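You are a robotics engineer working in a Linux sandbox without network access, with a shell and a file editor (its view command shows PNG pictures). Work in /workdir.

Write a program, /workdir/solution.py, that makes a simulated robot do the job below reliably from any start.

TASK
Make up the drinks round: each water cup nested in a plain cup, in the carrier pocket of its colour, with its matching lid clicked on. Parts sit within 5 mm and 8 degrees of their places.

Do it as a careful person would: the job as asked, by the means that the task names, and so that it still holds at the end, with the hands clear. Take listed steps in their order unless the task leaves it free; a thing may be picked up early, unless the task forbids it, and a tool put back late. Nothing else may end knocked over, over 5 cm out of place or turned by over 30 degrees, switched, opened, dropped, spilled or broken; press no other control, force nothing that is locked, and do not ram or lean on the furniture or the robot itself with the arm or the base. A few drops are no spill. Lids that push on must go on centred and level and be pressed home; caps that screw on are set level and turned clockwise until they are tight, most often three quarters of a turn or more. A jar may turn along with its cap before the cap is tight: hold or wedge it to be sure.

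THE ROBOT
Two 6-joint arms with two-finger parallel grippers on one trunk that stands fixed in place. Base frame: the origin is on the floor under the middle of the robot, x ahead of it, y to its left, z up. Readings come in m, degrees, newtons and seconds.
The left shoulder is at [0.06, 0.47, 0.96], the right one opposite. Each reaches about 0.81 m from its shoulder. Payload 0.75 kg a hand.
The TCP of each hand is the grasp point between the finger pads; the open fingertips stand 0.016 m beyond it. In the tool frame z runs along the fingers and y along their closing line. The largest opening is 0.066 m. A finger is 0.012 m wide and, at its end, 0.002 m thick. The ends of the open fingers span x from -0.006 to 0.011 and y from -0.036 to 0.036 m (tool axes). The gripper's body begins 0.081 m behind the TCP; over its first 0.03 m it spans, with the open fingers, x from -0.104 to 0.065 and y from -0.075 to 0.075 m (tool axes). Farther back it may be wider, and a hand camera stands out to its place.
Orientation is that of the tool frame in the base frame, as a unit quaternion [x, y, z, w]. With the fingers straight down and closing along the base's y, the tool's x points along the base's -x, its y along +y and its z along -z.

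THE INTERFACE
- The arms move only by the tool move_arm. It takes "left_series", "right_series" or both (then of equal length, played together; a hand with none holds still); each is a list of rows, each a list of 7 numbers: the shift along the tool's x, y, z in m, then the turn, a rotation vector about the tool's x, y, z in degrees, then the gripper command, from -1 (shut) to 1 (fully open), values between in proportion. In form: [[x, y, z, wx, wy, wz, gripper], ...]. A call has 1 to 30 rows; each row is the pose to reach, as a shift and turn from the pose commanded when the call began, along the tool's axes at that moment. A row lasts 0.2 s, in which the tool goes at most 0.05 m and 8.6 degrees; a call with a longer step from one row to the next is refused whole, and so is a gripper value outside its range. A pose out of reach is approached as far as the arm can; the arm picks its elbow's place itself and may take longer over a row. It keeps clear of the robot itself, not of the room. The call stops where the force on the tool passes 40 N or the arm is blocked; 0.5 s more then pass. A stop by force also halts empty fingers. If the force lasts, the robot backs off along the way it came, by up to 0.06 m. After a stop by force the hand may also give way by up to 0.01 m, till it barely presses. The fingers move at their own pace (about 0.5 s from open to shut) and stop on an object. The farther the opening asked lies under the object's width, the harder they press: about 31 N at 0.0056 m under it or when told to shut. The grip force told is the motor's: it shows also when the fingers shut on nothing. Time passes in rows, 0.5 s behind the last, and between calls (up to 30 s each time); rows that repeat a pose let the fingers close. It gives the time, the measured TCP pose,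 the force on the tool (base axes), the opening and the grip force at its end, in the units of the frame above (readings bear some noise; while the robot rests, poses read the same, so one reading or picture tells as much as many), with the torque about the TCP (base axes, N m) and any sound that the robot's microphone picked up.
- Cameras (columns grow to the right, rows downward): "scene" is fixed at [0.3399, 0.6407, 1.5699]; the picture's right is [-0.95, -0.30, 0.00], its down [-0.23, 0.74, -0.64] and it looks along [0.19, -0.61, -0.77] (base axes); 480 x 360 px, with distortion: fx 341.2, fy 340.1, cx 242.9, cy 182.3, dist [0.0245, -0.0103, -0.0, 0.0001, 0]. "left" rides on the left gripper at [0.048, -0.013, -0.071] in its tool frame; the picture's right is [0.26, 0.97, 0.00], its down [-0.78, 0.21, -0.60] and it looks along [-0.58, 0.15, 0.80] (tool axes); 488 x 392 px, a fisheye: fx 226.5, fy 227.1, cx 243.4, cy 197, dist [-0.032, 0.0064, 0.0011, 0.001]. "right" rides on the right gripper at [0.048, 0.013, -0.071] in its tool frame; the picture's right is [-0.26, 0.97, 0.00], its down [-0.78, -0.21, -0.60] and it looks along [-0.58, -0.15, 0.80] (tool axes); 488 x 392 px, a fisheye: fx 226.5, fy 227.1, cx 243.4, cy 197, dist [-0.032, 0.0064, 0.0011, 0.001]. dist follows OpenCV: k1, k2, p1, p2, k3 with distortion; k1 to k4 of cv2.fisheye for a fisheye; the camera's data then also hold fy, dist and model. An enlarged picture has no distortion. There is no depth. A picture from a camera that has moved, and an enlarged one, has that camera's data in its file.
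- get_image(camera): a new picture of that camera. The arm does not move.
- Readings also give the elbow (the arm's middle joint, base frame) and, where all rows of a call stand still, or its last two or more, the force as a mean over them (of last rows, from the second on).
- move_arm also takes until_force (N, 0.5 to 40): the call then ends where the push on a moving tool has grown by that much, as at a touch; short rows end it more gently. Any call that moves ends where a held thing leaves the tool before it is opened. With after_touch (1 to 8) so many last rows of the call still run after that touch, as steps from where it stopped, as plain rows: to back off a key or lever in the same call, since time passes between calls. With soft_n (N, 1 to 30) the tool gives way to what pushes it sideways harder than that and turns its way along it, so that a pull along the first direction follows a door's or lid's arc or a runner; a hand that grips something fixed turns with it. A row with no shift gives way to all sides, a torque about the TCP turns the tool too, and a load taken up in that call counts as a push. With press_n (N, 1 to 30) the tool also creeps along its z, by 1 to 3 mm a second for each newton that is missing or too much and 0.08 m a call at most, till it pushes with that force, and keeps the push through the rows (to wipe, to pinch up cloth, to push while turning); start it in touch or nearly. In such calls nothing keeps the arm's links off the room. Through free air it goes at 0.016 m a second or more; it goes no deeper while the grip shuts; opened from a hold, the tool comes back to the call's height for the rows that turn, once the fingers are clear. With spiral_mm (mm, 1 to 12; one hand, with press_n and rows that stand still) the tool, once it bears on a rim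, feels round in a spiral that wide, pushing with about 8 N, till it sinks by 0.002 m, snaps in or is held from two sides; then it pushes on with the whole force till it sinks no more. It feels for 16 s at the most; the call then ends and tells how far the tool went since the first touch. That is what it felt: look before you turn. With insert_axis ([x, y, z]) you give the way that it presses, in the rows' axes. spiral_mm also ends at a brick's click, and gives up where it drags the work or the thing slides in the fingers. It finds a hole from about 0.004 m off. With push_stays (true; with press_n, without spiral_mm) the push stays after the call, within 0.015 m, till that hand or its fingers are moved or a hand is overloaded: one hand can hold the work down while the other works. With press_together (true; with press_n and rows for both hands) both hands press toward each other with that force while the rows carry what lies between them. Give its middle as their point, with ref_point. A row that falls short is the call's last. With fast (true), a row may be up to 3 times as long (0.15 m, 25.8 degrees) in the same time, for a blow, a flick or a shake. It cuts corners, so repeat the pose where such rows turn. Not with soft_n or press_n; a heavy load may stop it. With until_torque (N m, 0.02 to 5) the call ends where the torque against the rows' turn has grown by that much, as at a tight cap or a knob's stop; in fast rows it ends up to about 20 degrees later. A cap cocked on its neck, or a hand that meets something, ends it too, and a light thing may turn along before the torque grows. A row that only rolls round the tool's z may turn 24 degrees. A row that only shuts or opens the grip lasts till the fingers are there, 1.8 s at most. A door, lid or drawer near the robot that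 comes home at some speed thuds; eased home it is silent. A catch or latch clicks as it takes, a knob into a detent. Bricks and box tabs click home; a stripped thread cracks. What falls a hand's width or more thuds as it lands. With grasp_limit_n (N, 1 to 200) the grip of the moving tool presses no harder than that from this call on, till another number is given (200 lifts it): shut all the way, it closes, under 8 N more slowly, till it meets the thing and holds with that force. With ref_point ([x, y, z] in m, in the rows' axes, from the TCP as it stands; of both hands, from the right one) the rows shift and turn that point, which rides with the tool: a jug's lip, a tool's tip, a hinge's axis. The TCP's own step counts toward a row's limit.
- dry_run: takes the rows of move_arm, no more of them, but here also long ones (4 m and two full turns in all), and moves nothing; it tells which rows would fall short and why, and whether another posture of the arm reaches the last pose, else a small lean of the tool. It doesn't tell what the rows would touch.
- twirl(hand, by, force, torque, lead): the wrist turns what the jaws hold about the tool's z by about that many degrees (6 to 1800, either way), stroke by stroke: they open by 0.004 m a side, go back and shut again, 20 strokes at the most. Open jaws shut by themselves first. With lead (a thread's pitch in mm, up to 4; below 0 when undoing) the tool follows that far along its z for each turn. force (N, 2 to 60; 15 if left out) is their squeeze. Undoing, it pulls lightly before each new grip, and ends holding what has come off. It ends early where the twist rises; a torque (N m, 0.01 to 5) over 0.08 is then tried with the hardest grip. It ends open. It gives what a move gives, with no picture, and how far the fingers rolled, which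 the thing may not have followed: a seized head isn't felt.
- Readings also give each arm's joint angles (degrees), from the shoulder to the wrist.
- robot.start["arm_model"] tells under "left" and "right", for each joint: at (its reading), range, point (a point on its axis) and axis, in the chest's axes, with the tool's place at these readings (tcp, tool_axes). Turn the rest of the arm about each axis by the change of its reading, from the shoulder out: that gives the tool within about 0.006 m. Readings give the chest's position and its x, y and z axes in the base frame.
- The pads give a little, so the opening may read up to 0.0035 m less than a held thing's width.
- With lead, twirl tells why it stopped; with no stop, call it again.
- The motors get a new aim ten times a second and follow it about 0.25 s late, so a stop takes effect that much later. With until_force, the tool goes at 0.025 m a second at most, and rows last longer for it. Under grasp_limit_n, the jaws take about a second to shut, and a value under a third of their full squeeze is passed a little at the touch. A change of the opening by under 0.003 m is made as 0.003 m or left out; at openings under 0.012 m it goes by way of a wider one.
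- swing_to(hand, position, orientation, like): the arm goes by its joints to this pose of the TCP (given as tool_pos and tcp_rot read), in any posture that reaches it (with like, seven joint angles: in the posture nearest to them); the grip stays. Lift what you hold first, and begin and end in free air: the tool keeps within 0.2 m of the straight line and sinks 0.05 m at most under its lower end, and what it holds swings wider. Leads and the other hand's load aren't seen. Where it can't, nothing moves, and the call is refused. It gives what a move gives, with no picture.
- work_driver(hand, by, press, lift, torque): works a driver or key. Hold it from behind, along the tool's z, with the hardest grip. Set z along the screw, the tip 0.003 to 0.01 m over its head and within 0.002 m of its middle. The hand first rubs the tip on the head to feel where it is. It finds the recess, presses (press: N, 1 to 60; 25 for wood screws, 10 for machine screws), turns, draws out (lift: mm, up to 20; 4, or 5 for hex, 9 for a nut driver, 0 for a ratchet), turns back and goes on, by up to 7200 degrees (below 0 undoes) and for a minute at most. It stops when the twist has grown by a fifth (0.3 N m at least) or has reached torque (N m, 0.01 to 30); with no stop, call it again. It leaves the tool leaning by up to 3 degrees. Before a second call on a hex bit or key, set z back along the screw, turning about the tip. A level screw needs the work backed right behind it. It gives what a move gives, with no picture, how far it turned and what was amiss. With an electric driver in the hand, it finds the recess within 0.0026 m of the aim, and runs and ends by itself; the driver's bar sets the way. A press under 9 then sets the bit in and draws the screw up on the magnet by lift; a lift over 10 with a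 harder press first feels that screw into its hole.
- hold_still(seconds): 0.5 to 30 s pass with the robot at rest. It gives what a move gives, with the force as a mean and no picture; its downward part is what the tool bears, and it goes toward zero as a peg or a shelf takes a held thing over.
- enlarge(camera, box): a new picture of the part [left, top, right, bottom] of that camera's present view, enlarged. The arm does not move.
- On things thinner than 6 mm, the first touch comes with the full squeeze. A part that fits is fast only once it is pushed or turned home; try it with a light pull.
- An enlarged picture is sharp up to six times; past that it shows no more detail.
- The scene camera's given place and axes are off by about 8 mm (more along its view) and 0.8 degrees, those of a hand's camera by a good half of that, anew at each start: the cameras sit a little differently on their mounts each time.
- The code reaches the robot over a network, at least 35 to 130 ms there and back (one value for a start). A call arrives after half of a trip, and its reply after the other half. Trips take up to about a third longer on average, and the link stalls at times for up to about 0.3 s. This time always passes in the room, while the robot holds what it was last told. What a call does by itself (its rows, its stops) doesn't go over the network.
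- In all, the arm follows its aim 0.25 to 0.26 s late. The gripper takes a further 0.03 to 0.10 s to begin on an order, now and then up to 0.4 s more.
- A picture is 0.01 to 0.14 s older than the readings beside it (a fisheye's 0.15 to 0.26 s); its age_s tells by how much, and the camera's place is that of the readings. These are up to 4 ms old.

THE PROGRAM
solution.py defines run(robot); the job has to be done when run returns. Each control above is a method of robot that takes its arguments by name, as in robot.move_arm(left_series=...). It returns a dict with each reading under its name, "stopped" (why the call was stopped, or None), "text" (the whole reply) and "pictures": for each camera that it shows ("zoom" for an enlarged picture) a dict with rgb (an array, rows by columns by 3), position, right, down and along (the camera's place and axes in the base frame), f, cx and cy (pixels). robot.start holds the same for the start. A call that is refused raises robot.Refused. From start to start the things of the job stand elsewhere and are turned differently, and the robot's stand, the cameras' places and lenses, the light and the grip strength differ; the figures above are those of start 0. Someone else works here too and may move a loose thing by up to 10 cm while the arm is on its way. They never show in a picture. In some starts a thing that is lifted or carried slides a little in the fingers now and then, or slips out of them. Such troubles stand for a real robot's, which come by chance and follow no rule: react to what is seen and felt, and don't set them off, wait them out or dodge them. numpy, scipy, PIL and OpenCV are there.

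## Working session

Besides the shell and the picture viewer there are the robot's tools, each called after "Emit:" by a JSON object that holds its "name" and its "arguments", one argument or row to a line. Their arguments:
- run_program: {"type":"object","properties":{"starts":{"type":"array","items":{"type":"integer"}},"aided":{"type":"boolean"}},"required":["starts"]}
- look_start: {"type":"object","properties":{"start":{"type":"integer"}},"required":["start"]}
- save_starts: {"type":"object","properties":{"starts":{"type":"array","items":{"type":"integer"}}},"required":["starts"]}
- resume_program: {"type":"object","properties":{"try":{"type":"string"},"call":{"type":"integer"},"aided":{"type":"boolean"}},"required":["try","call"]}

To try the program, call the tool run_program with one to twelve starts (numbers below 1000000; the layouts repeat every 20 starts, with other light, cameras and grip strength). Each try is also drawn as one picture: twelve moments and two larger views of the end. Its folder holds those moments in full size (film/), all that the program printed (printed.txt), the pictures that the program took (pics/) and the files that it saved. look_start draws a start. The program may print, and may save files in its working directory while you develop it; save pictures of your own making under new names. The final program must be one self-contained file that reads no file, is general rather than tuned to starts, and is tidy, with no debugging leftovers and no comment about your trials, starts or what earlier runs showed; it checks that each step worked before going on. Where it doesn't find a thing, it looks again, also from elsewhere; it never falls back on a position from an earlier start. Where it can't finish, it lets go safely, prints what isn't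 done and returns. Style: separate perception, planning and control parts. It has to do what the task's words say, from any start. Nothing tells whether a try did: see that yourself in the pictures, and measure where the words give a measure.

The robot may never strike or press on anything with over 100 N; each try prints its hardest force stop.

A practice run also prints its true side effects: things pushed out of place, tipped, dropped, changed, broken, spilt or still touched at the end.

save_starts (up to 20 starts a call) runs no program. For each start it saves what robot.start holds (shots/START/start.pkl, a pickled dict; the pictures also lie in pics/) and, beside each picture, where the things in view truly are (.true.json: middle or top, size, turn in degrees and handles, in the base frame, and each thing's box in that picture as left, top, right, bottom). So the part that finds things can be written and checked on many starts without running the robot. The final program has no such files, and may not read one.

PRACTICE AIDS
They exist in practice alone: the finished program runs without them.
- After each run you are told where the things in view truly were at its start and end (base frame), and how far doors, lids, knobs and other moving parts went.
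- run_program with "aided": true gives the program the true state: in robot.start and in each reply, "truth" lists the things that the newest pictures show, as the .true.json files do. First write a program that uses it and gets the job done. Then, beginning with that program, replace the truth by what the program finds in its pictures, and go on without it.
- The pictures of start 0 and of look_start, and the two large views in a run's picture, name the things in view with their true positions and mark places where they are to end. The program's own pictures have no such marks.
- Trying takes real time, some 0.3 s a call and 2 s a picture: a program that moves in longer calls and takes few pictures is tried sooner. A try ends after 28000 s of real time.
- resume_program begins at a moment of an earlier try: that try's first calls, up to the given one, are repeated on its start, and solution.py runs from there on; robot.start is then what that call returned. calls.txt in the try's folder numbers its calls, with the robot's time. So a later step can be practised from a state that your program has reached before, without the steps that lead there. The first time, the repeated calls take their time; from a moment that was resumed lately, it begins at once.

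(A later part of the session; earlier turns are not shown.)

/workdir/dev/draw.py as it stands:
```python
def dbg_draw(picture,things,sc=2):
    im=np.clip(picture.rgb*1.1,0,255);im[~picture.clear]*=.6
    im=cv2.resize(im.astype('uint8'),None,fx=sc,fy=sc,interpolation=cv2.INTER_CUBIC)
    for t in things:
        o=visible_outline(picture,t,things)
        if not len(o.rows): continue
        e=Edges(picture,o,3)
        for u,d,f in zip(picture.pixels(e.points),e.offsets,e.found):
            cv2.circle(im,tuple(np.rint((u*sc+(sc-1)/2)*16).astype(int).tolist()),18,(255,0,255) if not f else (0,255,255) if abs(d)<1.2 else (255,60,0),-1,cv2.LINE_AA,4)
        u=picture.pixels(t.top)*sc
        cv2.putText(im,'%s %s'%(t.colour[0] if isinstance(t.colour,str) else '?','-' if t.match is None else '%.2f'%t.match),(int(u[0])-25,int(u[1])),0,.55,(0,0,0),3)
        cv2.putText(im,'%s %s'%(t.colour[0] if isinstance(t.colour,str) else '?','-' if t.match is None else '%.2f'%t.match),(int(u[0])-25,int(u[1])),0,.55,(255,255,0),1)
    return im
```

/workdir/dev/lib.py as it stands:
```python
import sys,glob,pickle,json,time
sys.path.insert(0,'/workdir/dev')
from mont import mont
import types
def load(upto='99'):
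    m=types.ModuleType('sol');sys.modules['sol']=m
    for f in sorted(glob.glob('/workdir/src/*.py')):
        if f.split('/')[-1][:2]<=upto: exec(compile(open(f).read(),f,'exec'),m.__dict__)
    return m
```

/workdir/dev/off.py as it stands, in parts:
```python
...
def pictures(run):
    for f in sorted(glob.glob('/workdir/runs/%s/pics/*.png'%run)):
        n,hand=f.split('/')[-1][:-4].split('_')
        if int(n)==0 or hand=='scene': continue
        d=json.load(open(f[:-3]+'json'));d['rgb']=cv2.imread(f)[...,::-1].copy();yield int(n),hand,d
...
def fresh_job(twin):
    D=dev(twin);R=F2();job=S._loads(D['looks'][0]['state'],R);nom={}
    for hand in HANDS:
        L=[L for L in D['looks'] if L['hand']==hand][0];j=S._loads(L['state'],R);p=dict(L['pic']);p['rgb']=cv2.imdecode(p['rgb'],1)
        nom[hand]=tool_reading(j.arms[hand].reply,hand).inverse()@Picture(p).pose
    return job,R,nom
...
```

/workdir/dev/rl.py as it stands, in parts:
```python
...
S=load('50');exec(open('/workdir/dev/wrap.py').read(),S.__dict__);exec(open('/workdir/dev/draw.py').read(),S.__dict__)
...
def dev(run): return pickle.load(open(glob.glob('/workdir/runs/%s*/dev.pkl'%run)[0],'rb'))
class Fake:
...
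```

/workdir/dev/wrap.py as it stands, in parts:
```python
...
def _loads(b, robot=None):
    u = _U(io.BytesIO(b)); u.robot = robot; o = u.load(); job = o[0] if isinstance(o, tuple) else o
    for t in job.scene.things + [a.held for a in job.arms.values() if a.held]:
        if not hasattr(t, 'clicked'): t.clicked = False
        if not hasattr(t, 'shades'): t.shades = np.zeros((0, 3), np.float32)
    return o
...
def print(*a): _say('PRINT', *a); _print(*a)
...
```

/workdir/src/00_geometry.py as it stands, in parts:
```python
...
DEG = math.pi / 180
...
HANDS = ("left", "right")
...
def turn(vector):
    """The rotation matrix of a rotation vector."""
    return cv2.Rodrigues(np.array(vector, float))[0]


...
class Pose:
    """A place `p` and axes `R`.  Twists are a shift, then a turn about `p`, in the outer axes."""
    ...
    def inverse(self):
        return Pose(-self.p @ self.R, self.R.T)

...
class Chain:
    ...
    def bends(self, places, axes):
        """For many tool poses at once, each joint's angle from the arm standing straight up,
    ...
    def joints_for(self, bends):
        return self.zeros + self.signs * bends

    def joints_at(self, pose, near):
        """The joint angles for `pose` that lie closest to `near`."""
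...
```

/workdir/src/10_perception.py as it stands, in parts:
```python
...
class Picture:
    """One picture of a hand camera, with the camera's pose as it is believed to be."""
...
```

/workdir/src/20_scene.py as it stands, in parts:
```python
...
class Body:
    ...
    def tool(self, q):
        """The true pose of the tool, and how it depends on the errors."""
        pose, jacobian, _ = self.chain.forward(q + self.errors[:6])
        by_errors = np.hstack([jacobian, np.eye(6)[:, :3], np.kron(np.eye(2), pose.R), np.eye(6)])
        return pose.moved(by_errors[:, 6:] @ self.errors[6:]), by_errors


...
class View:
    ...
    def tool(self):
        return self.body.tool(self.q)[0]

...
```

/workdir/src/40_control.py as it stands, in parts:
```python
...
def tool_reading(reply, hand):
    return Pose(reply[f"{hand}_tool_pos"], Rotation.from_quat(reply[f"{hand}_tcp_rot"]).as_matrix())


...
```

View /workdir/pics/m.png

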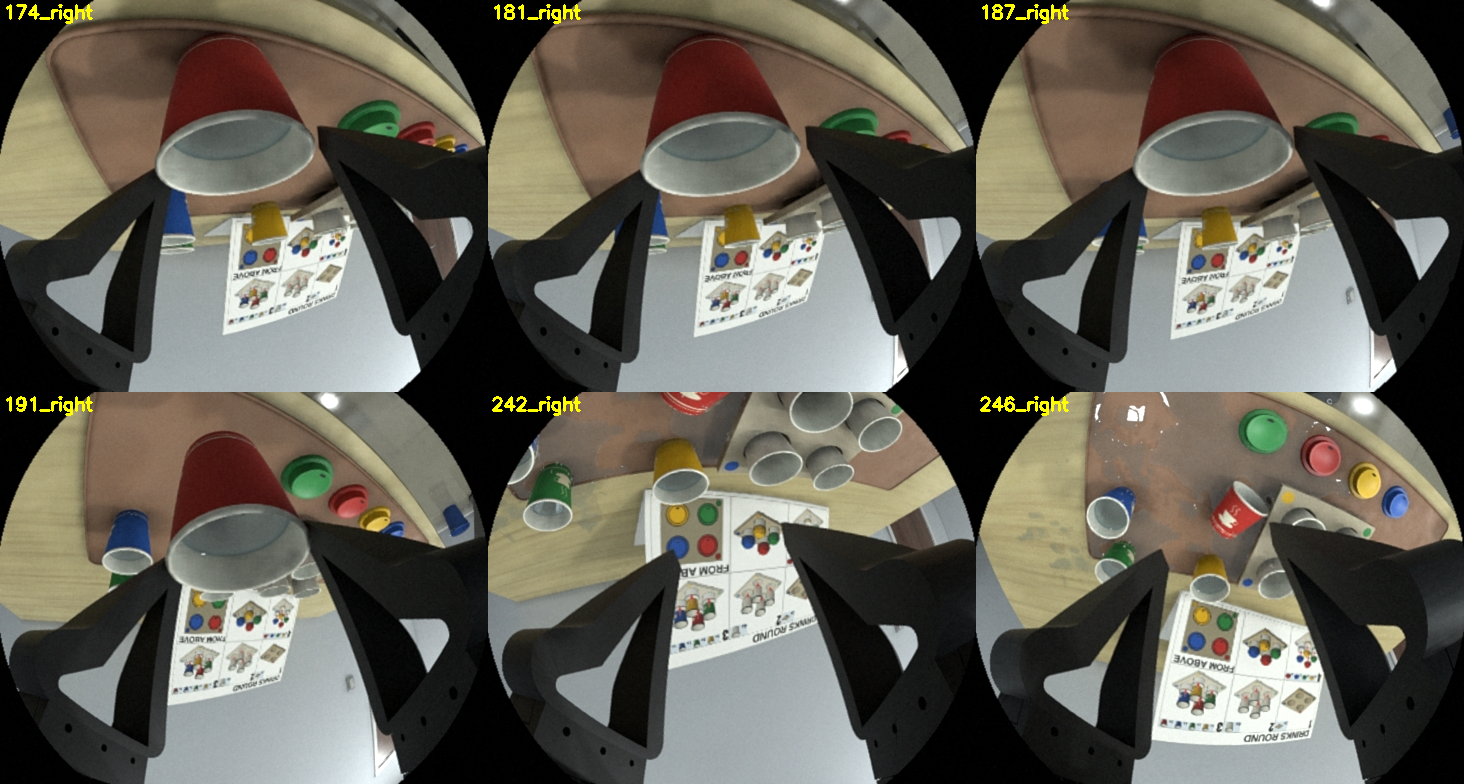

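```bash
cd /workdir; sed -n 188,206p runs/043_start88/log.txt | cut -c1-260; grep -h "out of reach" runs/0*/log.txt | grep ODD | cut -c1-250 | sed 's/.*can.: //' | sort | uniq -c | sort -rn | head -40; python3 - <<'E'
import pickle
s=pickle.load(open('/workdir/shots/0/start.pkl','rb')) if __import__('os').path.exists('/workdir/shots/0/start.pkl') else None
print(s['arm_model']['right'] if s else None)
E
cat dev/rl.py
```

```text
TAKE right red water cup [ 347.9 -349.9  755.1] pocket 0 tilt 36 cost 2.4
   #155 l move n17 err [0.2 0.7 1.7] [ 0.1 -0.8 -0.1] want [-38.99, -81.52, 80.62, -1.57, 39.32, 2.38] miss [-0.06, -0.5, 0.14, -0.12, -0.43, -0.12] F [8.6, -3.2, 3.2]
   #156 r move n12 err [0.4 0.8 0.1] [0.1 0.4 0.1] want [6.48, 6.24, 28.99, 5.4, -59.88, -7.31] miss [0.04, 0.29, -0.48, 0.27, 0.63, -0.21] F [0.6, -1.3, 6.8]
  #157 LOOK45 r t276 [0.7 0.4 0.9] [ 0.  -0.1  0.2]  C:98 rl:100 yl:97 ywc:88 rwc:99 bwc:100 gl:100 
   #158 r move n11 err [ 0.2 -0.6 -1.1] [-0.4  0.1  0.1] want [0.91, 13.87, 5.78, -0.89, -20.09, 2.78] miss [0.23, 0.33, -0.04, 5.83, -0.28, -5.89] F [1.4, 0.1, 6.9]
  #159 LOOK46 r t280 [ 0.2  0.1 -0. ] [-0.1  0.  -0.1]  C:73 rl:95 ywc:90 rwc:97 bwc:100 gwc:98 gl:100 
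  steered z0.779 [ 0.4 -0.4 -1.3] [-0.5  0.1 -1. ] q [ 23.6  -4.  152.2   6.8  -3.  -15.3]
   #160 r move n5 err [-0.8 -0.7 -1. ] [-0.1  0.3 -0.1] want [0.08, 5.96, 1.03, -5.6, -7.06, 6.67] miss [-0.01, 0.16, -0.08, 0.88, 0.21, -0.83] F [0.8, 0.0, 7.4]
  #161 LOOK47 r t283 [-0.2  0.6  0. ] [0.1 0.1 0.2]  C:62 ywc:89 rwc:85 bwc:100 gwc:100 gl:100 
  steered z0.755 [-1.1  0.  -1. ] [ 0.   0.4 -1.7] q [ 23.6   2.1 153.1   2.1  -9.8  -9.4]
   #162 fingers 0.047 -> 0.0543 force 5.7 drift [-0.2 -1.1 -0.1]
   #163 r move n9 err [-2.1 -0.6 -2.6] [0.2 0.6 0. ] want [-0.76, -20.25, -6.12, -5.73, 26.41, 3.98] miss [-0.37, 0.27, 0.13, 1.25, 0.17, -1.43] F [2.0, 1.7, -9.9]
  #164 LOOK48 r t288 [-0.2 -0.5  0.5] [ 0.  -0.  -0.1] HELD 0.98 sq0.097 [ 0.9 -0.6  0.2] [ 0.3 -1.2  0. ] C:97 rl:100 yl:96 gl:100 
STEP at call 164
 DELIVER red water cup
   #165 r move n20 err [-2.5  0.7 -5.2] [0.1 0.5 0.2] want [18.77, 68.61, -102.67, -3.51, 35.36, 4.65] miss [-0.02, -0.04, 0.9, 0.26, -0.38, -0.22] F [-16.9, -16.2, -1.9]
  #166 LOOK49 r t293 [-0.1 -0.2 -0.7] [-0.1 -0.1 -0. ] HELD 0.89 sq0.111 [ 0.1 -2.5 -0.6] [-2.5 -0.7 -0. ] C:94 pc:93 pc:97 
   #167 r move n3 err [-1.2 -1.6 -4.9] [0.  0.6 0.1] want [-0.74, 1.72, -1.55, 2.97, 0.13, -0.87] miss [-0.18, 0.6, -0.42, 0.19, 0.44, -0.34] F [-10.8, -7.8, 1.4]
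   #168 r move n1 err [-0.2 -0.6 -4.7] [-0.   0.3 -0. ] want [0.14, -0.59, 0.41, -0.0, -0.42, -0.01] miss [-0.05, 0.46, -0.08, -0.01, -0.12, -0.04] F [16.6, 13.9, -2.6]
      2 'row 2 (row 2: joint 6 at its end (1 is at the shoulder); short by 0.005 m and 4.0 degrees)'}
      1 'row 23 (row 23: joint 4 at its end (1 is at the shoulder); short by 0.005 m and 8.0 degrees)'}
      1 'row 22 (row 22: joint 4 at its end (1 is at the shoulder); short by 0.013 m and 8.0 degrees)'}
      1 'row 11 (row 11: joint 6 at its end (1 is at the shoulder); short by 0.002 m and 4.0 degrees)'}
      1 "row 7 (row 7: the arm can't take that pose from this posture; short by 0.011 m and 1.0 degrees)"}
      1 "row 7 (row 7: the arm can't take that pose from this posture; short by 0.006 m and 0.0 degrees)"}
      1 "row 5 (row 5: the arm can't take that pose from this posture; short by 0.003 m and 0.0 degrees)"}
      1 "row 20 (row 20: the arm can't take that pose from this posture; short by 0.003 m and 2.0 degrees)"}
      1 
{'at': [60.03, 13.68, 0.0, 66.5, 0.09, 100.51, 59.86], 'range': [[-175.0, 175.0], [-104.0, 70.0], [0.0, 0.0], [2.0, 178.0], [-175.0, 175.0], [-105.0, 126.0], [-175.0, 175.0]], 'point': [[0.06, -0.47, -0.0481], [0.06, -0.47, 0.0], [0.06, -0.47, 0.0], [0.1243, -0.3584, 0.2774], [0.2228, -0.1877, 0.3115], [0.272, -0.1024, 0.3286], [0.2712, -0.1034, 0.2238]], 'axis': [[0.0, 0.0, 1.0], [-0.8663, 0.4996, 0.0], [0.0, 0.0, 0.0], [-0.8663, 0.4996, 0.0], [0.4923, 0.8536, 0.1705], [-0.8664, 0.4994, 0.0015], [-0.0074, -0.0098, -0.9999]], 'slides': [False, False, False, False, False, False, False], 'tcp': [0.2706, -0.1043, 0.1288], 'tool_axes': [[-1.0, -0.0024, 0.0066], [-0.0024, 1.0, -0.0097], [-0.0066, -0.0097, -0.9999]]}
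"""replay looks: rl.py RUN i j k ...  (draws overlays after re-running each look)"""
from lib import *
import copy
S=load('50');exec(open('/workdir/dev/wrap.py').read(),S.__dict__);exec(open('/workdir/dev/draw.py').read(),S.__dict__)
globals().update({k:v for k,v in S.__dict__.items() if k[:2]!='__' and k!='print'})
def dev(run): return pickle.load(open(glob.glob('/workdir/runs/%s*/dev.pkl'%run)[0],'rb'))
class Fake:
    n=0;t=0;truth=None
    def __init__(s,L): s.pic=dict(L['pic']);s.pic['rgb']=cv2.imdecode(s.pic['rgb'],1);s.n=L['n']
    def get_image(s,camera): return {'pictures':{camera:s.pic}}
def replay(L,job=None):
    R=Fake(L);job=job or S._loads(L['state'],R);arm=job.arms[L['hand']];arm.robot=R;views=[];v0=arm.view
    def view(): views.append(v0());return views[-1]
    type(arm).view,keep=(lambda s:view()),type(arm).view
    try: job.look(arm)
    except S.Setback as e: print('SETBACK',e)
    type(arm).view=keep
    return job,views[0]
if __name__=='__main__':
    D=dev(sys.argv[1]);ims=[]
    for i in map(int,sys.argv[2:]):
        job,v=replay(D['looks'][i]);print(i,S._LOG[-1]);ims.append(dbg_draw(v.picture,job.scene.located+v.held))
    mont(ims,'/workdir/pics/m.png',min(3,len(ims)) if len(ims)!=4 else 2,1,1 if len(ims)==1 else .8 if len(ims) in(2,4) else .6)
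```

```bash
cd /workdir/dev; cat > o5.py <<'E'
from off import *
job,R,nom=fresh_job('043_start88')
for n,hand,d in pictures('042_start88'):
    if 160<=n<=250:
        arm=job.arms[hand];tool=Picture(d).pose@nom[hand].inverse()
        b=arm.chain.bends(tool.p,tool.R)
        print(n,hand,np.round(tool.p*1000),np.round(b/DEG,1),np.round(arm.chain.joints_for(b)/DEG,1),'tilt',np.round(np.degrees(np.arccos(-tool.R[2,2])),1),'y z',np.round(tool.R[2,1]/DEG,1))
print(arm.chain.limits/DEG, arm.chain.zeros/DEG, arm.chain.signs)
E
python3 o5.py; cat ../runs/042_start88/pics/191_right.json; grep -l "joint 4 at its end\|joint 6 at its end" ../runs/0*/log.txt
```

```text
162 right [ 346. -352.  911.] [ 21.9  -6.9 135.6   2.6  17.  -13.4] [ 21.9 -18.1 146.9   2.6  17.1 -13.5] tilt 34.2 y z -5.5
166 right [ 345. -348.  845.] [ 22.9   6.9 140.9 -10.7  -2.2   1.5] [ 22.9  -4.4 152.1 -10.7  -2.2   1.4] tilt 34.4 y z -4.9
168 right [ 345. -350.  845.] [ 22.4   6.8 141.2 -16.1  -3.    5.9] [ 22.4  -4.4 152.4 -16.1  -2.9   5.9] tilt 34.9 y z -5.1
174 right [ 343. -347.  822.] [ 20.4  13.  142.  -27.2 -10.8  11.7] [ 20.4   1.8 153.3 -27.2 -10.7  11.6] tilt 34.8 y z -4.6
181 right [ 343. -346.  821.] [ 18.1  13.4 141.7 -44.7 -12.3  22.9] [ 18.    2.2 152.9 -44.7 -12.3  22.9] tilt 34.7 y z -4.8
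187 right [ 343. -348.  821.] [ 15.5  13.8 141.  -59.8 -14.2  32.9] [ 15.4   2.5 152.2 -59.8 -14.2  32.8] tilt 34.5 y z -4.4
191 right [ 344. -351.  908.] [ 12.4  -4.6 134.1  39.1  26.  -70. ] [ 12.4 -15.9 145.3  39.1  26.  -70. ] tilt 33.5 y z -4.5
242 right [ 494. -233.  947.] [ 28.3  19.1 103.7   5.3  11.6 -10.3] [ 28.2   7.8 115.    5.3  11.6 -10.4] tilt 45.7 y z -2.9
246 right [ 426. -272. 1001.] [30.  18.2 81.8 -3.6 72.8 -5. ] [30.   6.9 93.  -3.6 72.8 -5. ] tilt 8.1 y z -4.2
248 right [ 368. -221. 1001.] [40.7 14.6 86.4 -3.6 71.9 -4.6] [40.7  3.4 97.7 -3.6 71.9 -4.7] tilt 7.9 y z -4.1
250 right [ 353. -340. 1000.] [ 26.1   0.5 102.6  -3.6  69.5  -5.1] [ 26.  -10.8 113.9  -3.5  69.5  -5.1] tilt 8.2 y z -4.1
[[-175.  175.]
 [-104.   70.]
 [   2.  178.]
 [-175.  175.]
 [-105.  126.]
 [-175.  175.]] [ -0.  -11.2  11.2   0.    0.   -0. ] [1. 1. 1. 1. 1. 1.]
{"position": [0.2808, -0.4003, 0.9393], "right": [-0.5966, 0.8, 0.0643], "down": [0.3099, 0.1557, 0.9379], "along": [0.7404, 0.5795, -0.3408], "f": 226.5, "cx": 243.4, "cy": 197.0, "fy": 227.1, "dist": [-0.032, 0.0064, 0.0011, 0.001], "model": "fisheye", "age_s": 0.245}../runs/016_start33/log.txt
../runs/034_start56/log.txt
```

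```bash
cd /workdir; sed -n 200,216p runs/043_start83/log.txt | cut -c1-230; python3 - <<'E'
import glob,re,numpy as np
rows=[]
for f in sorted(glob.glob('/workdir/runs/0[2-4]*/log.txt')):
    n=0;kind=''
    for l in open(f):
        if l.startswith('TAKE'): kind='take';n=0
        if l.startswith(' DELIVER'): kind='del';n=0
        if ' move n' in l: n+=1
        if 'steered' in l:
            q=[float(x) for x in re.findall(r'q \[(.*)\]',l)[0].split()]
            z=float(re.findall(r'z([\d.]+)',l)[0])
            if kind=='take' and z<0.76: rows.append((q[3],q[4],n))
r=np.array(rows);print(len(r))
for lo,hi in ((-90,-12),(-12,-4),(-4,4),(4,10),(10,20),(20,40),(40,150)):
    for a,b in ((0,15),(15,35),(35,55),(55,180)):
        m=(r[:,1]>=lo)&(r[:,1]<hi)&(abs(r[:,0])>=a)&(abs(r[:,0])<b)
        if m.any(): print('bend',lo,hi,'roll',a,b,'n',m.sum(),'moves %.1f max %d'%(r[m,2].mean(),r[m,2].max()))
E
```

```text
  #158 LOOK47 l t283 [ 0.  -0.8 -0.4] [-0.2 -0.  -0.1]  C:88 ywc:91 rwc:94 gwc:100 bwc:95 pc:88 pc:99 pc:100 
 SEATED plain cup [-0.6  0.7  0.5] [ -0.3   0.1 -24. ] 1.0 [475.6 -98.  759.6]
STEP at call 158
TAKE right red water cup [ 398.6 -350.5  755.1] pocket 0 tilt 40 cost 3.2
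   #159 l move n16 err [-0.2  0.3  0.9] [ 0.  -0.6 -0.2] want [-38.17, -80.45, 79.99, -4.54, 30.22, 6.31] miss [-0.07, -0.48, 0.27, -0.0, -0.43, -0.25] F [8.6, -3.7, 2.8]
   #160 r move n14 err [-2.8  0.2  2.1] [-0.3  0.3 -0.4] want [4.85, 14.33, 23.65, -9.6, -67.66, 11.26] miss [0.51, -0.72, -0.0, -3.4, 1.21, 3.83] F [1.3, 0.7, 6.0]
  #161 LOOK48 r t292 [-0.2  0.1 -0.6] [ 0.1 -0.1  0. ]  C:100 ywc:89 rwc:100 gwc:96 bwc:100 pc:94 
   #162 r move n11 err [-1.8  0.6  0.7] [ 0.2  0.2 -0.6] want [-1.87, 13.68, 3.96, 5.12, -18.22, -8.72] miss [0.27, -0.41, 0.15, 2.4, 0.51, -1.51] F [2.6, 0.2, 5.8]
   #163 r move n1 err [-0.5 -0.9  0.5] [-0.3  0.3 -0.1] want [-0.07, 0.4, -0.14, 0.0, -0.48, -0.44] miss [0.07, -0.18, -0.15, 1.68, 0.6, -1.72] F [-8.4, -2.0, 4.1]
  #164 LOOK49 r t297 [ 0.  -0.   0.2] [-0.1  0.   0. ]  gl:100 ywc:93 rwc:100 gwc:97 bwc:100 
  steered z0.779 [-0.2 -0.9  0.7] [-0.3  0.3  1.9] q [ 18.4   2.4 145.7  -3.   -9.1  -0.4]
   #165 r move n6 err [-2.   2.   0.2] [-0.2  0.1  0.4] want [0.41, 5.77, 0.85, 3.97, -6.91, -2.71] miss [0.48, -0.29, 0.32, 0.87, 0.07, -0.87] F [3.1, 0.9, 5.9]
   #166 r move n1 err [-1.1 -1.2  0.4] [ 0.  -0.1 -0.8] want [-0.36, 0.29, -0.32, 0.0, -0.07, 0.29] miss [0.14, -0.21, 0.32, 2.26, -0.24, -1.47] F [-8.0, -2.9, 5.5]
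   #167 r move n1 err [-2.8  0.7 -0.9] [ 0.1  0.6 -0.4] want [0.19, 0.21, -0.32, 0.0, 0.23, -0.03] miss [0.32, -0.17, 0.06, 1.79, 0.73, -1.17] F [-7.9, -3.9, 1.7]
   #168 r move n1 err [-0.4 -3.6 -0.2] [-0.3  0.1 -1. ] want [-0.06, 0.18, -0.07, -0.0, -0.75, -0.01] miss [-0.1, -0.0, 0.0, 2.99, 0.02, -2.41] F [-6.5, -3.6, 5.1]
   #169 r move n1 err [-0.8 -1.  -0.2] [-0.1  0.1 -0.8] want [0.53, 0.01, -0.02, -0.0, -0.07, 0.44] miss [0.33, -0.03, 0.03, 3.21, 0.03, -2.35] F [1.3, -0.8, -3.5]
  #170 LOOK50 r t305 [-0.4 -0.   0.3] [ 0.  -0.1 -0. ]  ywc:88 rwc:82 gwc:95 bwc:100 
901
bend -90 -12 roll 0 15 n 76 moves 6.0 max 26
bend -12 -4 roll 0 15 n 27 moves 6.1 max 21
bend -12 -4 roll 35 55 n 1 moves 18.0 max 18
bend -4 4 roll 0 15 n 7 moves 4.1 max 8
bend -4 4 roll 15 35 n 2 moves 3.5 max 4
bend 4 10 roll 0 15 n 40 moves 4.7 max 10
bend 4 10 roll 15 35 n 3 moves 8.0 max 12
bend 10 20 roll 0 15 n 121 moves 4.7 max 15
bend 10 20 roll 15 35 n 3 moves 6.0 max 9
bend 20 40 roll 0 15 n 403 moves 4.6 max 21
bend 20 40 roll 15 35 n 23 moves 4.3 max 7
bend 20 40 roll 35 55 n 1 moves 6.0 max 6
bend 20 40 roll 55 180 n 3 moves 5.7 max 7
bend 40 150 roll 0 15 n 159 moves 4.6 max 13
bend 40 150 roll 15 35 n 17 moves 4.6 max 7
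bend 40 150 roll 35 55 n 13 moves 5.8 max 10
bend 40 150 roll 55 180 n 2 moves 6.5 max 9
```

```bash
cd /workdir/dev; cat > k2.py <<'E'
from rl import *
def trace(run,hand):
    D=dev(run);job=S._loads(D['looks'][0]['state'],Fake(D['looks'][0]));ch=job.arms[hand].chain;cmd=None
    for n,name,kw,r in D['calls']:
        if name=='swing_to' and kw['hand']==hand: cmd=Pose(kw['position'],Rotation.from_quat(kw['orientation']).as_matrix())
        elif name=='move_arm' and hand+'_series' in kw:
            row=np.array(kw[hand+'_series'][-1]);cmd=Pose(cmd@row[:3],cmd.R@turn(row[3:6]*DEG))
        else: continue
        m=tool_reading(r,hand);qm=np.radians(r[hand+'_joint angles'])[ch.used];qe=ch.joints_at(m,qm);qc=ch.joints_at(cmd,qe)
        odd=[k for k in r if 'reach' in k] or r['stopped']
        yield n,name,len(kw.get(hand+'_series',[])),qm,qe,qc,cmd,m,odd
        if r['stopped']: cmd=m
if __name__=='__main__':
  for n,name,k,qm,qe,qc,cmd,m,odd in trace(sys.argv[1],sys.argv[2]):
    if int(sys.argv[3])<=n<=int(sys.argv[4]):
        d=(qe-qc)/DEG
        print(n,name[0],k,qm/DEG,'est-meas',(qe-qm)/DEG,'lag',np.round(d,2).tolist(),'lat %.2f'%(d[3]*math.sin(qe[4])),odd or '')
E
python3 k2.py 043_start83 right 0 200
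```

```text
1 s 0 [49.3  1.2 80.2  0.1 99.3 49.2] est-meas [ 0.   0.  -0.1 -0.1  0.1 -0. ] lag [-0.03, 0.17, -0.07, 0.01, 0.06, -0.14] lat 0.01 
2 m 14 [ 14.7 -24.  117.8   0.1  76.   -0.5] est-meas [-0.  -0.  -0.1  0.   0.  -0.1] lag [-0.1, 1.7, -0.57, 0.1, 0.24, -0.29] lat 0.10 
7 m 15 [47.  25.  69.1 -0.2 62.2  0.3] est-meas [-0.1  0.   0.   0.   0.  -0. ] lag [-0.05, 0.49, 0.11, 0.06, 0.57, 0.07] lat 0.05 
9 m 13 [ 18.   -8.  110.7   1.   68.   -3.3] est-meas [-0.  -0.   0.1 -0.1  0.   0. ] lag [0.19, 1.79, -0.37, -0.19, -0.07, 0.24] lat -0.18 
11 m 10 [ 44.8  -5.1 107.9   0.3  68.   -3.3] est-meas [-0.1 -0.1  0.   0.1 -0.  -0.1] lag [0.01, -0.14, 1.35, 0.05, -0.34, 0.15] lat 0.05 
13 m 11 [ 15.  -25.1 118.7   0.7  74.8  -3.3] est-meas [-0.1 -0.  -0.   0.1 -0.1 -0. ] lag [0.63, 1.17, -0.11, -0.12, -0.18, 0.41] lat -0.12 
72 m 20 [54.5 53.3 44.8 -0.1 37.3 -1.5] est-meas [-0.  -0.1  0.1 -0.  -0.1 -0. ] lag [-0.21, 1.2, 0.39, 0.72, 0.21, -0.32] lat 0.44 
74 m 13 [54.5 57.6 49.   0.1 29.3 -2. ] est-meas [-0.  -0.  -0.   0.2 -0.1 -0.2] lag [0.11, 1.42, -1.07, 0.73, 1.4, -0.28] lat 0.36 
75 m 4 [54.5 57.6 49.5  0.3 28.6 -1.9] est-meas [ 0.  -0.1 -0.   0.   0.1 -0. ] lag [0.16, 3.75, -0.73, 0.68, 1.04, -0.29] lat 0.33 
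76 m 6 [54.5 57.3 49.9  0.5 28.5 -2. ] est-meas [-0.  -0.   0.   0.1 -0.1 -0.1] lag [0.14, 3.65, -0.47, 1.02, 0.96, -0.41] lat 0.49 
77 m 6 [54.5 57.2 50.   0.5 27.8 -2. ] est-meas [-0.   0.  -0.1  0.1  0.1 -0.2] lag [0.15, 3.79, 0.09, 0.98, 0.61, -0.45] lat 0.46 
78 m 4 [54.5 57.  50.   0.5 28.5 -2. ] est-meas [-0.  -0.1  0.2  0.1 -0.1 -0.2] lag [0.15, 3.63, -0.31, 0.95, 0.32, -0.49] lat 0.45 
80 m 4 [54.4 56.8 49.5  0.2 28.6 -1.8] est-meas [-0.1 -0.  -0.   0.1 -0.1 -0.1] lag [0.22, 3.52, 0.67, 0.67, 0.45, -0.18] lat 0.32 
82 m 9 [54.7 59.2 50.5 -0.2 25.9 -1. ] est-meas [-0.  -0.1  0.1  0.  -0.1 -0.1] lag [0.12, 0.82, 0.2, 0.42, 0.59, 0.29] lat 0.18 
83 m 4 [54.7 59.  50.1 -0.5 25.9 -1. ] est-meas [-0.  -0.   0.1  0.  -0.  -0.1] lag [0.51, 3.47, 0.99, 0.29, 0.04, 0.62] lat 0.13 
84 m 4 [54.3 59.3 49.3  0.2 26.5 -2.1] est-meas [-0.  -0.  -0.1 -0.1  0.   0.1] lag [0.19, 1.02, 0.17, 0.55, 0.65, -0.37] lat 0.25 
85 m 4 [54.6 59.1 49.9 -0.2 26.2 -1.3] est-meas [-0.1 -0.   0.1  0.  -0.1 -0.1] lag [0.1, 3.5, -0.16, -0.07, 0.78, 0.55] lat -0.03 
86 m 4 [54.5 59.  49.7  0.4 25.8 -1.9] est-meas [-0.   0.  -0.   0.1  0.  -0.1] lag [0.35, 2.18, 0.44, 0.7, 0.64, 0.01] lat 0.31 
88 m 4 [54.4 59.1 49.7  0.5 26.3 -2.2] est-meas [-0.  -0.  -0.1 -0.1  0.1  0. ] lag [0.34, 2.22, -0.44, 0.1, 0.39, 0.52] lat 0.05 
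90 m 8 [54.4 59.  49.5  1.3 26.5 -2.8] est-meas [-0.1  0.  -0.   0.2  0.1 -0.2] lag [0.14, 2.14, -0.01, 1.01, 0.67, -0.64] lat 0.45 
91 m 12 [54.3 53.1 43.7  1.4 38.5 -2.3] est-meas [ 0.  -0.1  0.1 -0.2 -0.1  0.2] lag [0.18, 3.89, 0.06, 0.3, 0.54, 0.38] lat 0.19 
93 m 15 [35.5 33.8 80.  -1.7 20.6 -0.4] est-meas [-0.   0.   0.1  0.2 -0.1 -0.2] lag [0.13, 3.29, -0.05, 0.31, 0.35, -0.06] lat 0.11 
95 m 12 [35.8 38.3 83.3 -3.8 12.2  1.6] est-meas [ 0.   0.   0.  -0.2  0.1  0.2] lag [0.2, 1.05, -0.32, -0.61, 0.76, 0.96] lat -0.13 
97 m 9 [35.8 41.9 83.2 -3.9  9.6  2.5] est-meas [-0.  -0.1  0.  -0.1 -0.  -0. ] lag [0.43, 0.85, 0.75, -0.33, 0.72, 0.69] lat -0.06 
98 m 4 [35.8 41.9 82.7 -3.3  9.6  1.7] est-meas [-0.1 -0.  -0.   0.1 -0.  -0. ] lag [0.46, 2.09, 0.37, 0.43, 0.55, 0.0] lat 0.07 
99 m 4 [35.5 41.9 82.7 -1.3  9.4 -0.4] est-meas [ 0.  -0.  -0.1  0.2  0.1 -0. ] lag [0.38, 2.1, -0.49, 0.9, 0.53, -0.34] lat 0.15 
100 m 4 [35.5 41.9 82.7 -2.8  9.4  0.8] est-meas [ 0.  -0.   0.1  0.2  0.  -0.2] lag [0.33, 2.09, -0.45, -0.3, 0.43, 0.72] lat -0.05 
101 m 8 [35.5 42.6 83.3 -1.9  8.4  0.4] est-meas [ 0.  -0.  -0.  -0.2  0.1  0.2] lag [0.23, 0.99, -0.01, 0.08, 0.25, 0.42] lat 0.01 
102 m 8 [35.7 42.6 83.3 -3.9  8.4  2.4] est-meas [-0.1 -0.   0.  -0.  -0.  -0. ] lag [0.28, 2.1, 0.1, -0.44, 0.46, 0.51] lat -0.06 
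103 m 12 [35.7 33.6 80.7 -1.9 19.8  0.8] est-meas [ 0.   0.   0.1  0.1 -0.1 -0.2] lag [0.08, 3.3, 0.77, 0.15, -0.06, 0.07] lat 0.05 
105 m 16 [ 14.7 -24.8 118.3   0.8  74.8  -3. ] est-meas [-0.   0.1 -0.1 -0.   0.1 -0.1] lag [1.08, 1.84, -0.56, -0.38, 0.47, 0.77] lat -0.37 
160 m 17 [ 20.1 -11.1 141.9 -12.5   8.4  12.3] est-meas [-0.1 -0.  -0.   0.3  0.1 -0.3] lag [0.85, -0.21, -0.46, -0.2, 1.84, 0.71] lat -0.03 
162 m 14 [ 18.5   2.2 146.   -4.6  -9.2   1.7] est-meas [-0.1 -0.1 -0.  -0.1 -0.   0.1] lag [0.86, -0.02, -0.3, 0.93, 1.31, -0.07] lat -0.15 
163 m 4 [ 18.4   2.5 145.7  -3.   -9.2  -0.4] est-meas [ 0.  -0.1 -0.  -0.   0.1  0. ] lag [0.76, 0.07, 0.43, 0.63, 1.58, -0.35] lat -0.10 
165 m 9 [ 19.4   7.9 146.8   2.2 -15.9  -4.3] est-meas [-0.1 -0.   0.1 -0.4 -0.   0.3] lag [0.53, -0.08, -0.07, 0.32, 1.23, -0.28] lat -0.09 
166 m 4 [ 19.1   8.  146.8   4.1 -16.2  -5.2] est-meas [-0.  -0.1  0.  -0.  -0.   0.1] lag [0.82, -0.1, 0.84, 1.38, 0.96, -0.84] lat -0.39 
167 m 4 [ 19.6   8.  146.6   6.  -15.5  -6.4] est-meas [-0.  -0.  -0.  -0.1  0.2  0.1] lag [0.46, -0.14, 0.7, 1.12, 1.04, -0.46] lat -0.30 
168 m 4 [ 19.4   8.2 146.6   8.7 -16.   -8.6] est-meas [ 0.  -0.1 -0.1  0.2 -0.  -0.2] lag [0.58, -0.03, 0.68, 1.8, 1.11, -1.26] lat -0.50 
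169 m 4 [ 20.3   8.1 146.5  11.9 -16.  -10.5] est-meas [ 0.   0.   0.   0.2 -0.1 -0.2] lag [0.48, 1.07, 0.25, 1.9, 1.12, -1.37] lat -0.53 
171 m 8 [ 20.4   8.1 146.6  13.3 -16.  -11.5] est-meas [-0.1 -0.  -0.1 -0.1  0.1  0.1] lag [0.64, 1.04, 0.15, 0.72, 0.97, -0.3] lat -0.20 
172 m 12 [ 18.5  -5.  144.4  18.4  -0.8 -20.9] est-meas [ 0.  -0.1  0.   0.  -0.   0.1] lag [1.87, 7.47, 3.01, 2.82, -7.49, -1.49] lat -0.04 ['right hand out of reach, approached as far as the arm can']
173 s 0 [ 18.6  -5.  144.4  21.4  -0.8 -23.7] est-meas [-0.1 -0.   0.  -0.   0.   0. ] lag [0.01, 0.03, 0.03, 0.07, 0.03, 0.05] lat -0.00 
174 m 8 [ 16.7 -11.1 142.4  16.4   6.8 -21.2] est-meas [-0.  -0.1  0.   0.1 -0.  -0.1] lag [0.24, 1.45, 1.07, 0.18, -0.22, -0.02] lat 0.02 
175 m 21 [41.3 48.8 50.5 -3.1 40.   2.5] est-meas [ 0.  -0.1 -0.1  0.2  0.1 -0.2] lag [-0.12, 0.77, 0.84, 0.01, -0.14, -0.01] lat 0.01 
177 m 6 [42.  49.9 51.  -4.4 39.   3. ] est-meas [-0.   0.  -0.2 -0.   0.1  0. ] lag [-0.18, 1.12, -0.53, 0.25, 0.42, -0.08] lat 0.16 
178 m 4 [42.2 49.4 51.3 -4.5 39.7  3.4] est-meas [ 0.   0.  -0.1 -0.   0.1  0. ] lag [-0.11, 3.45, -0.26, -0.01, 0.16, 0.09] lat -0.01 
179 m 4 [42.3 49.2 51.2 -4.6 39.   3.1] est-meas [ 0.  -0.  -0.  -0.1 -0.   0.1] lag [-0.12, 3.27, 0.95, -0.13, 0.2, 0.31] lat -0.08 
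180 m 4 [42.4 49.2 51.2 -4.8 39.   3.2] est-meas [-0.   0.  -0.1 -0.   0.1  0. ] lag [-0.17, 0.62, 0.82, -0.11, -0.44, -0.43] lat -0.07 
181 m 4 [42.4 49.2 51.3 -4.5 39.8  3.3] est-meas [-0.1 -0.1  0.   0.  -0.1 -0.1] lag [-0.29, 1.82, 0.53, 0.37, -0.06, -0.66] lat 0.24 
183 m 12 [42.5 53.3 54.6 -5.7 32.5  4.6] est-meas [-0.  -0.1 -0.1 -0.   0.2  0. ] lag [-0.12, 1.02, -0.47, -0.17, 0.89, 0.32] lat -0.09 
184 m 4 [42.4 52.8 55.  -5.6 32.2  4.8] est-meas [-0.  -0.   0.  -0.   0.1  0. ] lag [0.12, 3.26, 0.02, 0.07, 0.5, -0.18] lat 0.04 
185 m 6 [42.5 53.2 54.5 -5.7 31.6  4.6] est-meas [-0.  -0.   0.1 -0.1 -0.1  0.1] lag [-0.16, 0.7, 0.62, -0.11, 0.28, 0.35] lat -0.06 
186 m 6 [42.3 53.3 55.3 -5.4 31.6  4.6] est-meas [-0.1  0.  -0.1  0.   0.   0. ] lag [0.01, 0.79, 0.12, 0.39, -0.34, -0.42] lat 0.21 
187 m 8 [41.9 53.2 55.2 -5.2 31.7  4.4] est-meas [-0.1  0.   0.1 -0.   0.  -0. ] lag [-0.12, 1.96, 0.32, 0.14, 0.43, -0.17] lat 0.07 
188 m 8 [41.6 53.2 55.2 -4.7 31.3  3.8] est-meas [-0.  -0.  -0.   0.2  0.  -0.2] lag [0.01, 2.0, 0.23, 0.57, -0.01, -0.56] lat 0.30 
189 m 4 [42.2 52.9 55.2 -5.5 32.   4.6] est-meas [-0.  -0.   0.1  0.2 -0.1 -0.2] lag [-0.16, 3.14, 0.48, 0.18, -0.12, -0.22] lat 0.10 
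190 m 8 [42.1 52.9 55.3 -5.4 31.7  4.5] est-meas [ 0.  -0.1  0.   0.  -0.  -0. ] lag [0.18, 1.99, 0.3, -0.08, 0.15, 0.15] lat -0.04 
191 m 12 [41.9 47.4 48.7 -4.  43.6  2.9] est-meas [ 0.   0.  -0.1 -0.1  0.   0.1] lag [0.04, 3.06, 0.75, -0.25, 0.1, 0.45] lat -0.17 
193 m 15 [ 26.9   9.6 107.5   2.3  37.3  -6.7] est-meas [-0.  -0.1  0.   0.2  0.  -0.2] lag [0.28, 2.27, -0.08, -0.15, -0.49, 0.08] lat -0.09 
195 m 15 [ 27.3  17.6 113.    3.   23.6  -7.5] est-meas [ 0.  -0.  -0.   0.   0.  -0.1] lag [-0.11, 0.14, 0.08, -0.37, 0.3, 0.18] lat -0.15 
197 m 9 [ 27.3  20.8 114.    2.8  19.3  -7.2] est-meas [-0. -0. -0. -0.  0. -0.] lag [0.06, 0.09, 0.27, -0.7, -0.14, 0.64] lat -0.23 
198 m 4 [ 27.4  20.9 113.8   2.7  19.9  -6.5] est-meas [-0.  -0.1 -0.   0.1  0.1 -0.1] lag [-0.24, 0.05, 0.94, 0.01, -0.16, -0.19] lat 0.00 
200 m 8 [ 27.1  20.8 113.8   2.9  19.9  -7.1] est-meas [-0.  -0.   0.  -0.  -0.1  0.1] lag [-0.07, 1.22, 0.53, -0.03, -0.08, -0.2] lat -0.01 
```

```bash
cd /workdir/dev; cat > k3.py <<'E'
from k2 import *
for run in sys.argv[1:]:
  for hand in HANDS:
    print(run,hand);out=[]
    for n,name,k,qm,qe,qc,cmd,m,odd in trace(run,hand):
        wm,wc=m.p-0.2*m.R[:,2],cmd.p-0.2*cmd.R[:,2]
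        sh=np.array([0.06,0.47 if hand=='left' else -0.47,0]);rad=np.linalg.norm((wm-sh)[:2])
        d=(qe-qc)/DEG
        out.append((n,name,k,(qe-qc)[0]*rad*1000,d[0],d[1]+d[2]+d[4],d[3]*math.sin(qe[4]),d[5]+d[3]*math.cos(qe[4]),odd))
    seg=[]
    for o in out+[(999,'swing_to',0,0,0,0,0,0,0)]:
        if o[1]=='swing_to' or o[8] or len(seg)==14:
            if seg: print('   calls %3d-%3d n%2d'%(seg[0][0],seg[-1][0],len(seg)),'lateral mm, waist, pitch, lat, spin',np.round(np.median([s[3:8] for s in seg],0),2).tolist(),'|',o[1] if o[1]=='swing_to' else '')
            seg=[]
        if not(o[1]=='swing_to' or o[8]): seg.append(o)
E
python3 k3.py 043_start83 043_start77
```

```text
043_start83 left
   calls   4- 23 n 9 lateral mm, waist, pitch, lat, spin [-0.03, -0.0, 1.23, 0.0, -0.01] | 
   calls  26- 27 n 2 lateral mm, waist, pitch, lat, spin [-0.55, -0.07, 0.94, -0.02, -0.04] | swing_to
   calls  30- 46 n11 lateral mm, waist, pitch, lat, spin [0.09, 0.01, 1.15, -0.05, -0.04] | 
   calls  48- 48 n 1 lateral mm, waist, pitch, lat, spin [0.22, 0.03, 1.73, 0.19, 0.03] | swing_to
   calls  51- 57 n 4 lateral mm, waist, pitch, lat, spin [0.53, 0.07, 0.91, 0.08, -0.06] | 
   calls  60- 61 n 2 lateral mm, waist, pitch, lat, spin [-0.63, -0.08, 0.92, 0.16, 0.03] | swing_to
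   calls  64-118 n14 lateral mm, waist, pitch, lat, spin [-0.22, -0.02, 1.23, -0.05, -0.02] | 
   calls 119-137 n14 lateral mm, waist, pitch, lat, spin [0.4, 0.09, 1.23, -0.0, -0.05] | 
   calls 139-146 n 5 lateral mm, waist, pitch, lat, spin [0.38, 0.06, 1.25, -0.02, -0.05] | 
   calls 148-148 n 1 lateral mm, waist, pitch, lat, spin [-0.46, -0.05, 1.89, 0.15, -0.35] | swing_to
   calls 150-159 n 7 lateral mm, waist, pitch, lat, spin [0.39, 0.06, 1.18, -0.02, -0.1] | swing_to
043_start83 right
   calls   2- 83 n14 lateral mm, waist, pitch, lat, spin [1.29, 0.14, 1.77, 0.25, 0.35] | 
   calls  84-102 n14 lateral mm, waist, pitch, lat, spin [2.19, 0.26, 2.49, 0.06, 0.43] | 
   calls 103-171 n11 lateral mm, waist, pitch, lat, spin [2.55, 0.64, 1.74, -0.2, 0.47] | 
   calls 174-189 n14 lateral mm, waist, pitch, lat, spin [-1.18, -0.12, 2.26, 0.03, -0.03] | 
   calls 190-210 n14 lateral mm, waist, pitch, lat, spin [0.17, 0.02, 1.55, -0.1, 0.02] | 
   calls 211-231 n14 lateral mm, waist, pitch, lat, spin [0.24, 0.02, 1.7, -0.03, -0.05] | 
   calls 233-252 n14 lateral mm, waist, pitch, lat, spin [0.01, 0.0, 0.71, -0.06, -0.04] | 
   calls 254-273 n14 lateral mm, waist, pitch, lat, spin [-0.44, -0.04, 1.23, 0.0, -0.05] | 
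   calls 274-294 n14 lateral mm, waist, pitch, lat, spin [0.01, 0.0, 1.12, 0.0, 0.06] | 
   calls 295-315 n14 lateral mm, waist, pitch, lat, spin [0.16, 0.02, 1.5, -0.05, -0.03] | 
   calls 316-334 n14 lateral mm, waist, pitch, lat, spin [0.23, 0.03, 1.59, -0.04, -0.01] | 
   calls 336-350 n13 lateral mm, waist, pitch, lat, spin [-0.46, -0.05, 0.92, -0.09, -0.11] | swing_to
043_start77 left
   calls   4- 24 n 8 lateral mm, waist, pitch, lat, spin [0.35, 0.06, 1.3, 0.03, 0.07] | 
   calls  27- 28 n 2 lateral mm, waist, pitch, lat, spin [-0.12, -0.02, 1.23, -0.09, 0.1] | swing_to
   calls  31- 44 n 9 lateral mm, waist, pitch, lat, spin [-0.09, -0.01, 0.97, 0.0, -0.09] | 
   calls  47- 48 n 2 lateral mm, waist, pitch, lat, spin [0.0, 0.0, 0.95, -0.05, -0.03] | swing_to
   calls  51- 64 n 9 lateral mm, waist, pitch, lat, spin [-0.24, -0.03, 0.93, -0.04, 0.0] | 
   calls  67- 68 n 2 lateral mm, waist, pitch, lat, spin [-0.1, -0.01, 0.8, 0.0, 0.09] | swing_to
   calls  71- 84 n 9 lateral mm, waist, pitch, lat, spin [0.16, 0.02, 0.64, -0.11, -0.02] | 
   calls  87- 88 n 2 lateral mm, waist, pitch, lat, spin [-0.38, -0.08, 0.68, 0.1, -0.18] | swing_to
   calls  91-194 n14 lateral mm, waist, pitch, lat, spin [0.09, 0.02, 0.74, -0.09, 0.03] | 
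   calls 196-211 n14 lateral mm, waist, pitch, lat, spin [-0.01, -0.0, 1.51, 0.05, 0.13] | 
   calls 213-232 n14 lateral mm, waist, pitch, lat, spin [0.04, 0.0, 1.12, 0.02, -0.06] | 
   calls 234-253 n14 lateral mm, waist, pitch, lat, spin [-0.17, -0.02, 0.66, 0.05, 0.03] | 
   calls 254-274 n14 lateral mm, waist, pitch, lat, spin [-0.22, -0.03, 0.59, 0.07, 0.0] | 
   calls 275-278 n 3 lateral mm, waist, pitch, lat, spin [0.76, 0.09, 1.82, -0.04, 0.14] | swing_to
043_start77 right
   calls   2-115 n14 lateral mm, waist, pitch, lat, spin [0.53, 0.09, 1.36, 0.05, 0.23] | 
   calls 116-137 n14 lateral mm, waist, pitch, lat, spin [1.01, 0.26, 1.9, 0.03, 0.36] | 
   calls 138-158 n14 lateral mm, waist, pitch, lat, spin [1.8, 0.19, 2.28, 0.16, 0.23] | 
   calls 159-179 n14 lateral mm, waist, pitch, lat, spin [1.45, 0.15, 2.42, 0.18, 0.24] | 
   calls 180-184 n 4 lateral mm, waist, pitch, lat, spin [1.58, 0.16, 2.15, 0.21, 0.42] | swing_to
```

```bash
cd /workdir; grep -A1 ODD runs/043_start77/log.txt | grep -v "^--" | cut -c1-230 | head -24; cd dev; python3 k2.py 043_start77 left 20 34
```

```text
   #26 ODD {'stopped': 'stopped in row 7 (left hand): the held thing left the tool; the commanded pose is now the measured one'}
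   #27 fingers 0.055 -> 0.0544 force 1.0 drift [ 0.2 -0.2 -1. ]
   #46 ODD {'stopped': 'stopped in row 8 (left hand): the held thing left the tool; the commanded pose is now the measured one'}
   #47 fingers 0.055 -> 0.0547 force 1.8 drift [ 0.2 -0.1  0.2]
   #66 ODD {'stopped': 'stopped in row 8 (left hand): the held thing left the tool; the commanded pose is now the measured one'}
   #67 fingers 0.055 -> 0.0547 force 0.9 drift [0.2 1.3 0.3]
   #86 ODD {'stopped': 'stopped in row 7 (left hand): the held thing left the tool; the commanded pose is now the measured one'}
   #87 fingers 0.055 -> 0.0544 force 1.0 drift [0.8 0.8 0.2]
   #209 ODD {'heard': 'snap'}
   #209 push 8 [-2.6 -0.6 -6.1] [-0.3  0.7  0.2] F [10.2 -0.1 12.5] op 0.0496
   #230 ODD {'heard': 'snap'}
   #230 push 8 [-2.7  0.3 -5.6] [ 0.2  0.5 -0.1] F [-0.8 -0.3  8.8] op 0.05
   #252 ODD {'heard': 'snap'}
   #252 push 11 [-3.5 -0.1 -7.5] [ 0.1  0.9 -0. ] F [ 5.9 -0.3 12.6] op 0.0496
   #274 ODD {'heard': 'snap'}
   #274 push 14 [-4.1  0.3 -8.3] [ 0.2  1.  -0.3] F [ 9.3  1.1 14.2] op 0.05
20 m 14 [24.5 21.1 97.3  0.6 27.3  0.3] est-meas [ 0.  -0.   0.  -0.3 -0.1  0.3] lag [-0.12, 0.17, 0.76, -0.16, 0.47, 0.31] lat -0.07 
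22 m 13 [ 24.3  27.7 100.4   0.8  17.3  -0.3] est-meas [ 0.  -0.   0.2  0.  -0.1  0. ] lag [0.06, 0.13, 0.22, 0.37, 0.03, -0.28] lat 0.11 
24 m 9 [ 24.3  30.6 101.1   0.8  13.7  -0.2] est-meas [ 0.  -0.1  0.1  0.1 -0.  -0.2] lag [-0.07, 0.04, 0.31, 0.29, -0.07, -0.34] lat 0.07 
26 m 8 [ 24.3  30.7 101.1   0.4  13.2   0.3] est-meas [ 0.   0.   0.1  0.1  0.  -0.2] lag [-0.03, 1.42, 0.42, -0.21, -0.46, 0.3] lat -0.05 stopped in row 7 (left hand): the held thing left the tool; the commanded pose is now the measured one
27 m 4 [ 24.3  30.7 101.1   0.6  13.6   0.1] est-meas [ 0.  -0.   0.1  0.   0.   0.1] lag [0.02, -0.02, 0.0, 0.06, 0.39, 0.13] lat 0.02 
28 m 12 [24.3 21.7 97.7  0.3 26.5  0.5] est-meas [ 0.  -0.   0.1  0.  -0.1  0. ] lag [-0.05, 1.42, 0.62, -0.46, 0.04, 0.41] lat -0.20 
30 s 0 [24.3 21.9 97.7  0.2 26.7  0.6] est-meas [ 0.1 -0.1  0.1 -0.  -0.1 -0.1] lag [0.02, 0.15, -0.04, -0.1, 0.16, 0.01] lat -0.05 
31 m 15 [45.1 49.3 47.6  2.4 48.8 -3. ] est-meas [-0.  -0.1  0.1  0.1  0.  -0. ] lag [-0.15, 0.48, 0.45, 0.0, 0.5, 0.01] lat 0.00 
33 m 11 [44.9 52.5 50.6  2.9 42.9 -3.7] est-meas [-0.  -0.1  0.   0.1  0.  -0. ] lag [0.01, 0.53, -0.26, 0.27, 0.7, -0.4] lat 0.18 
```

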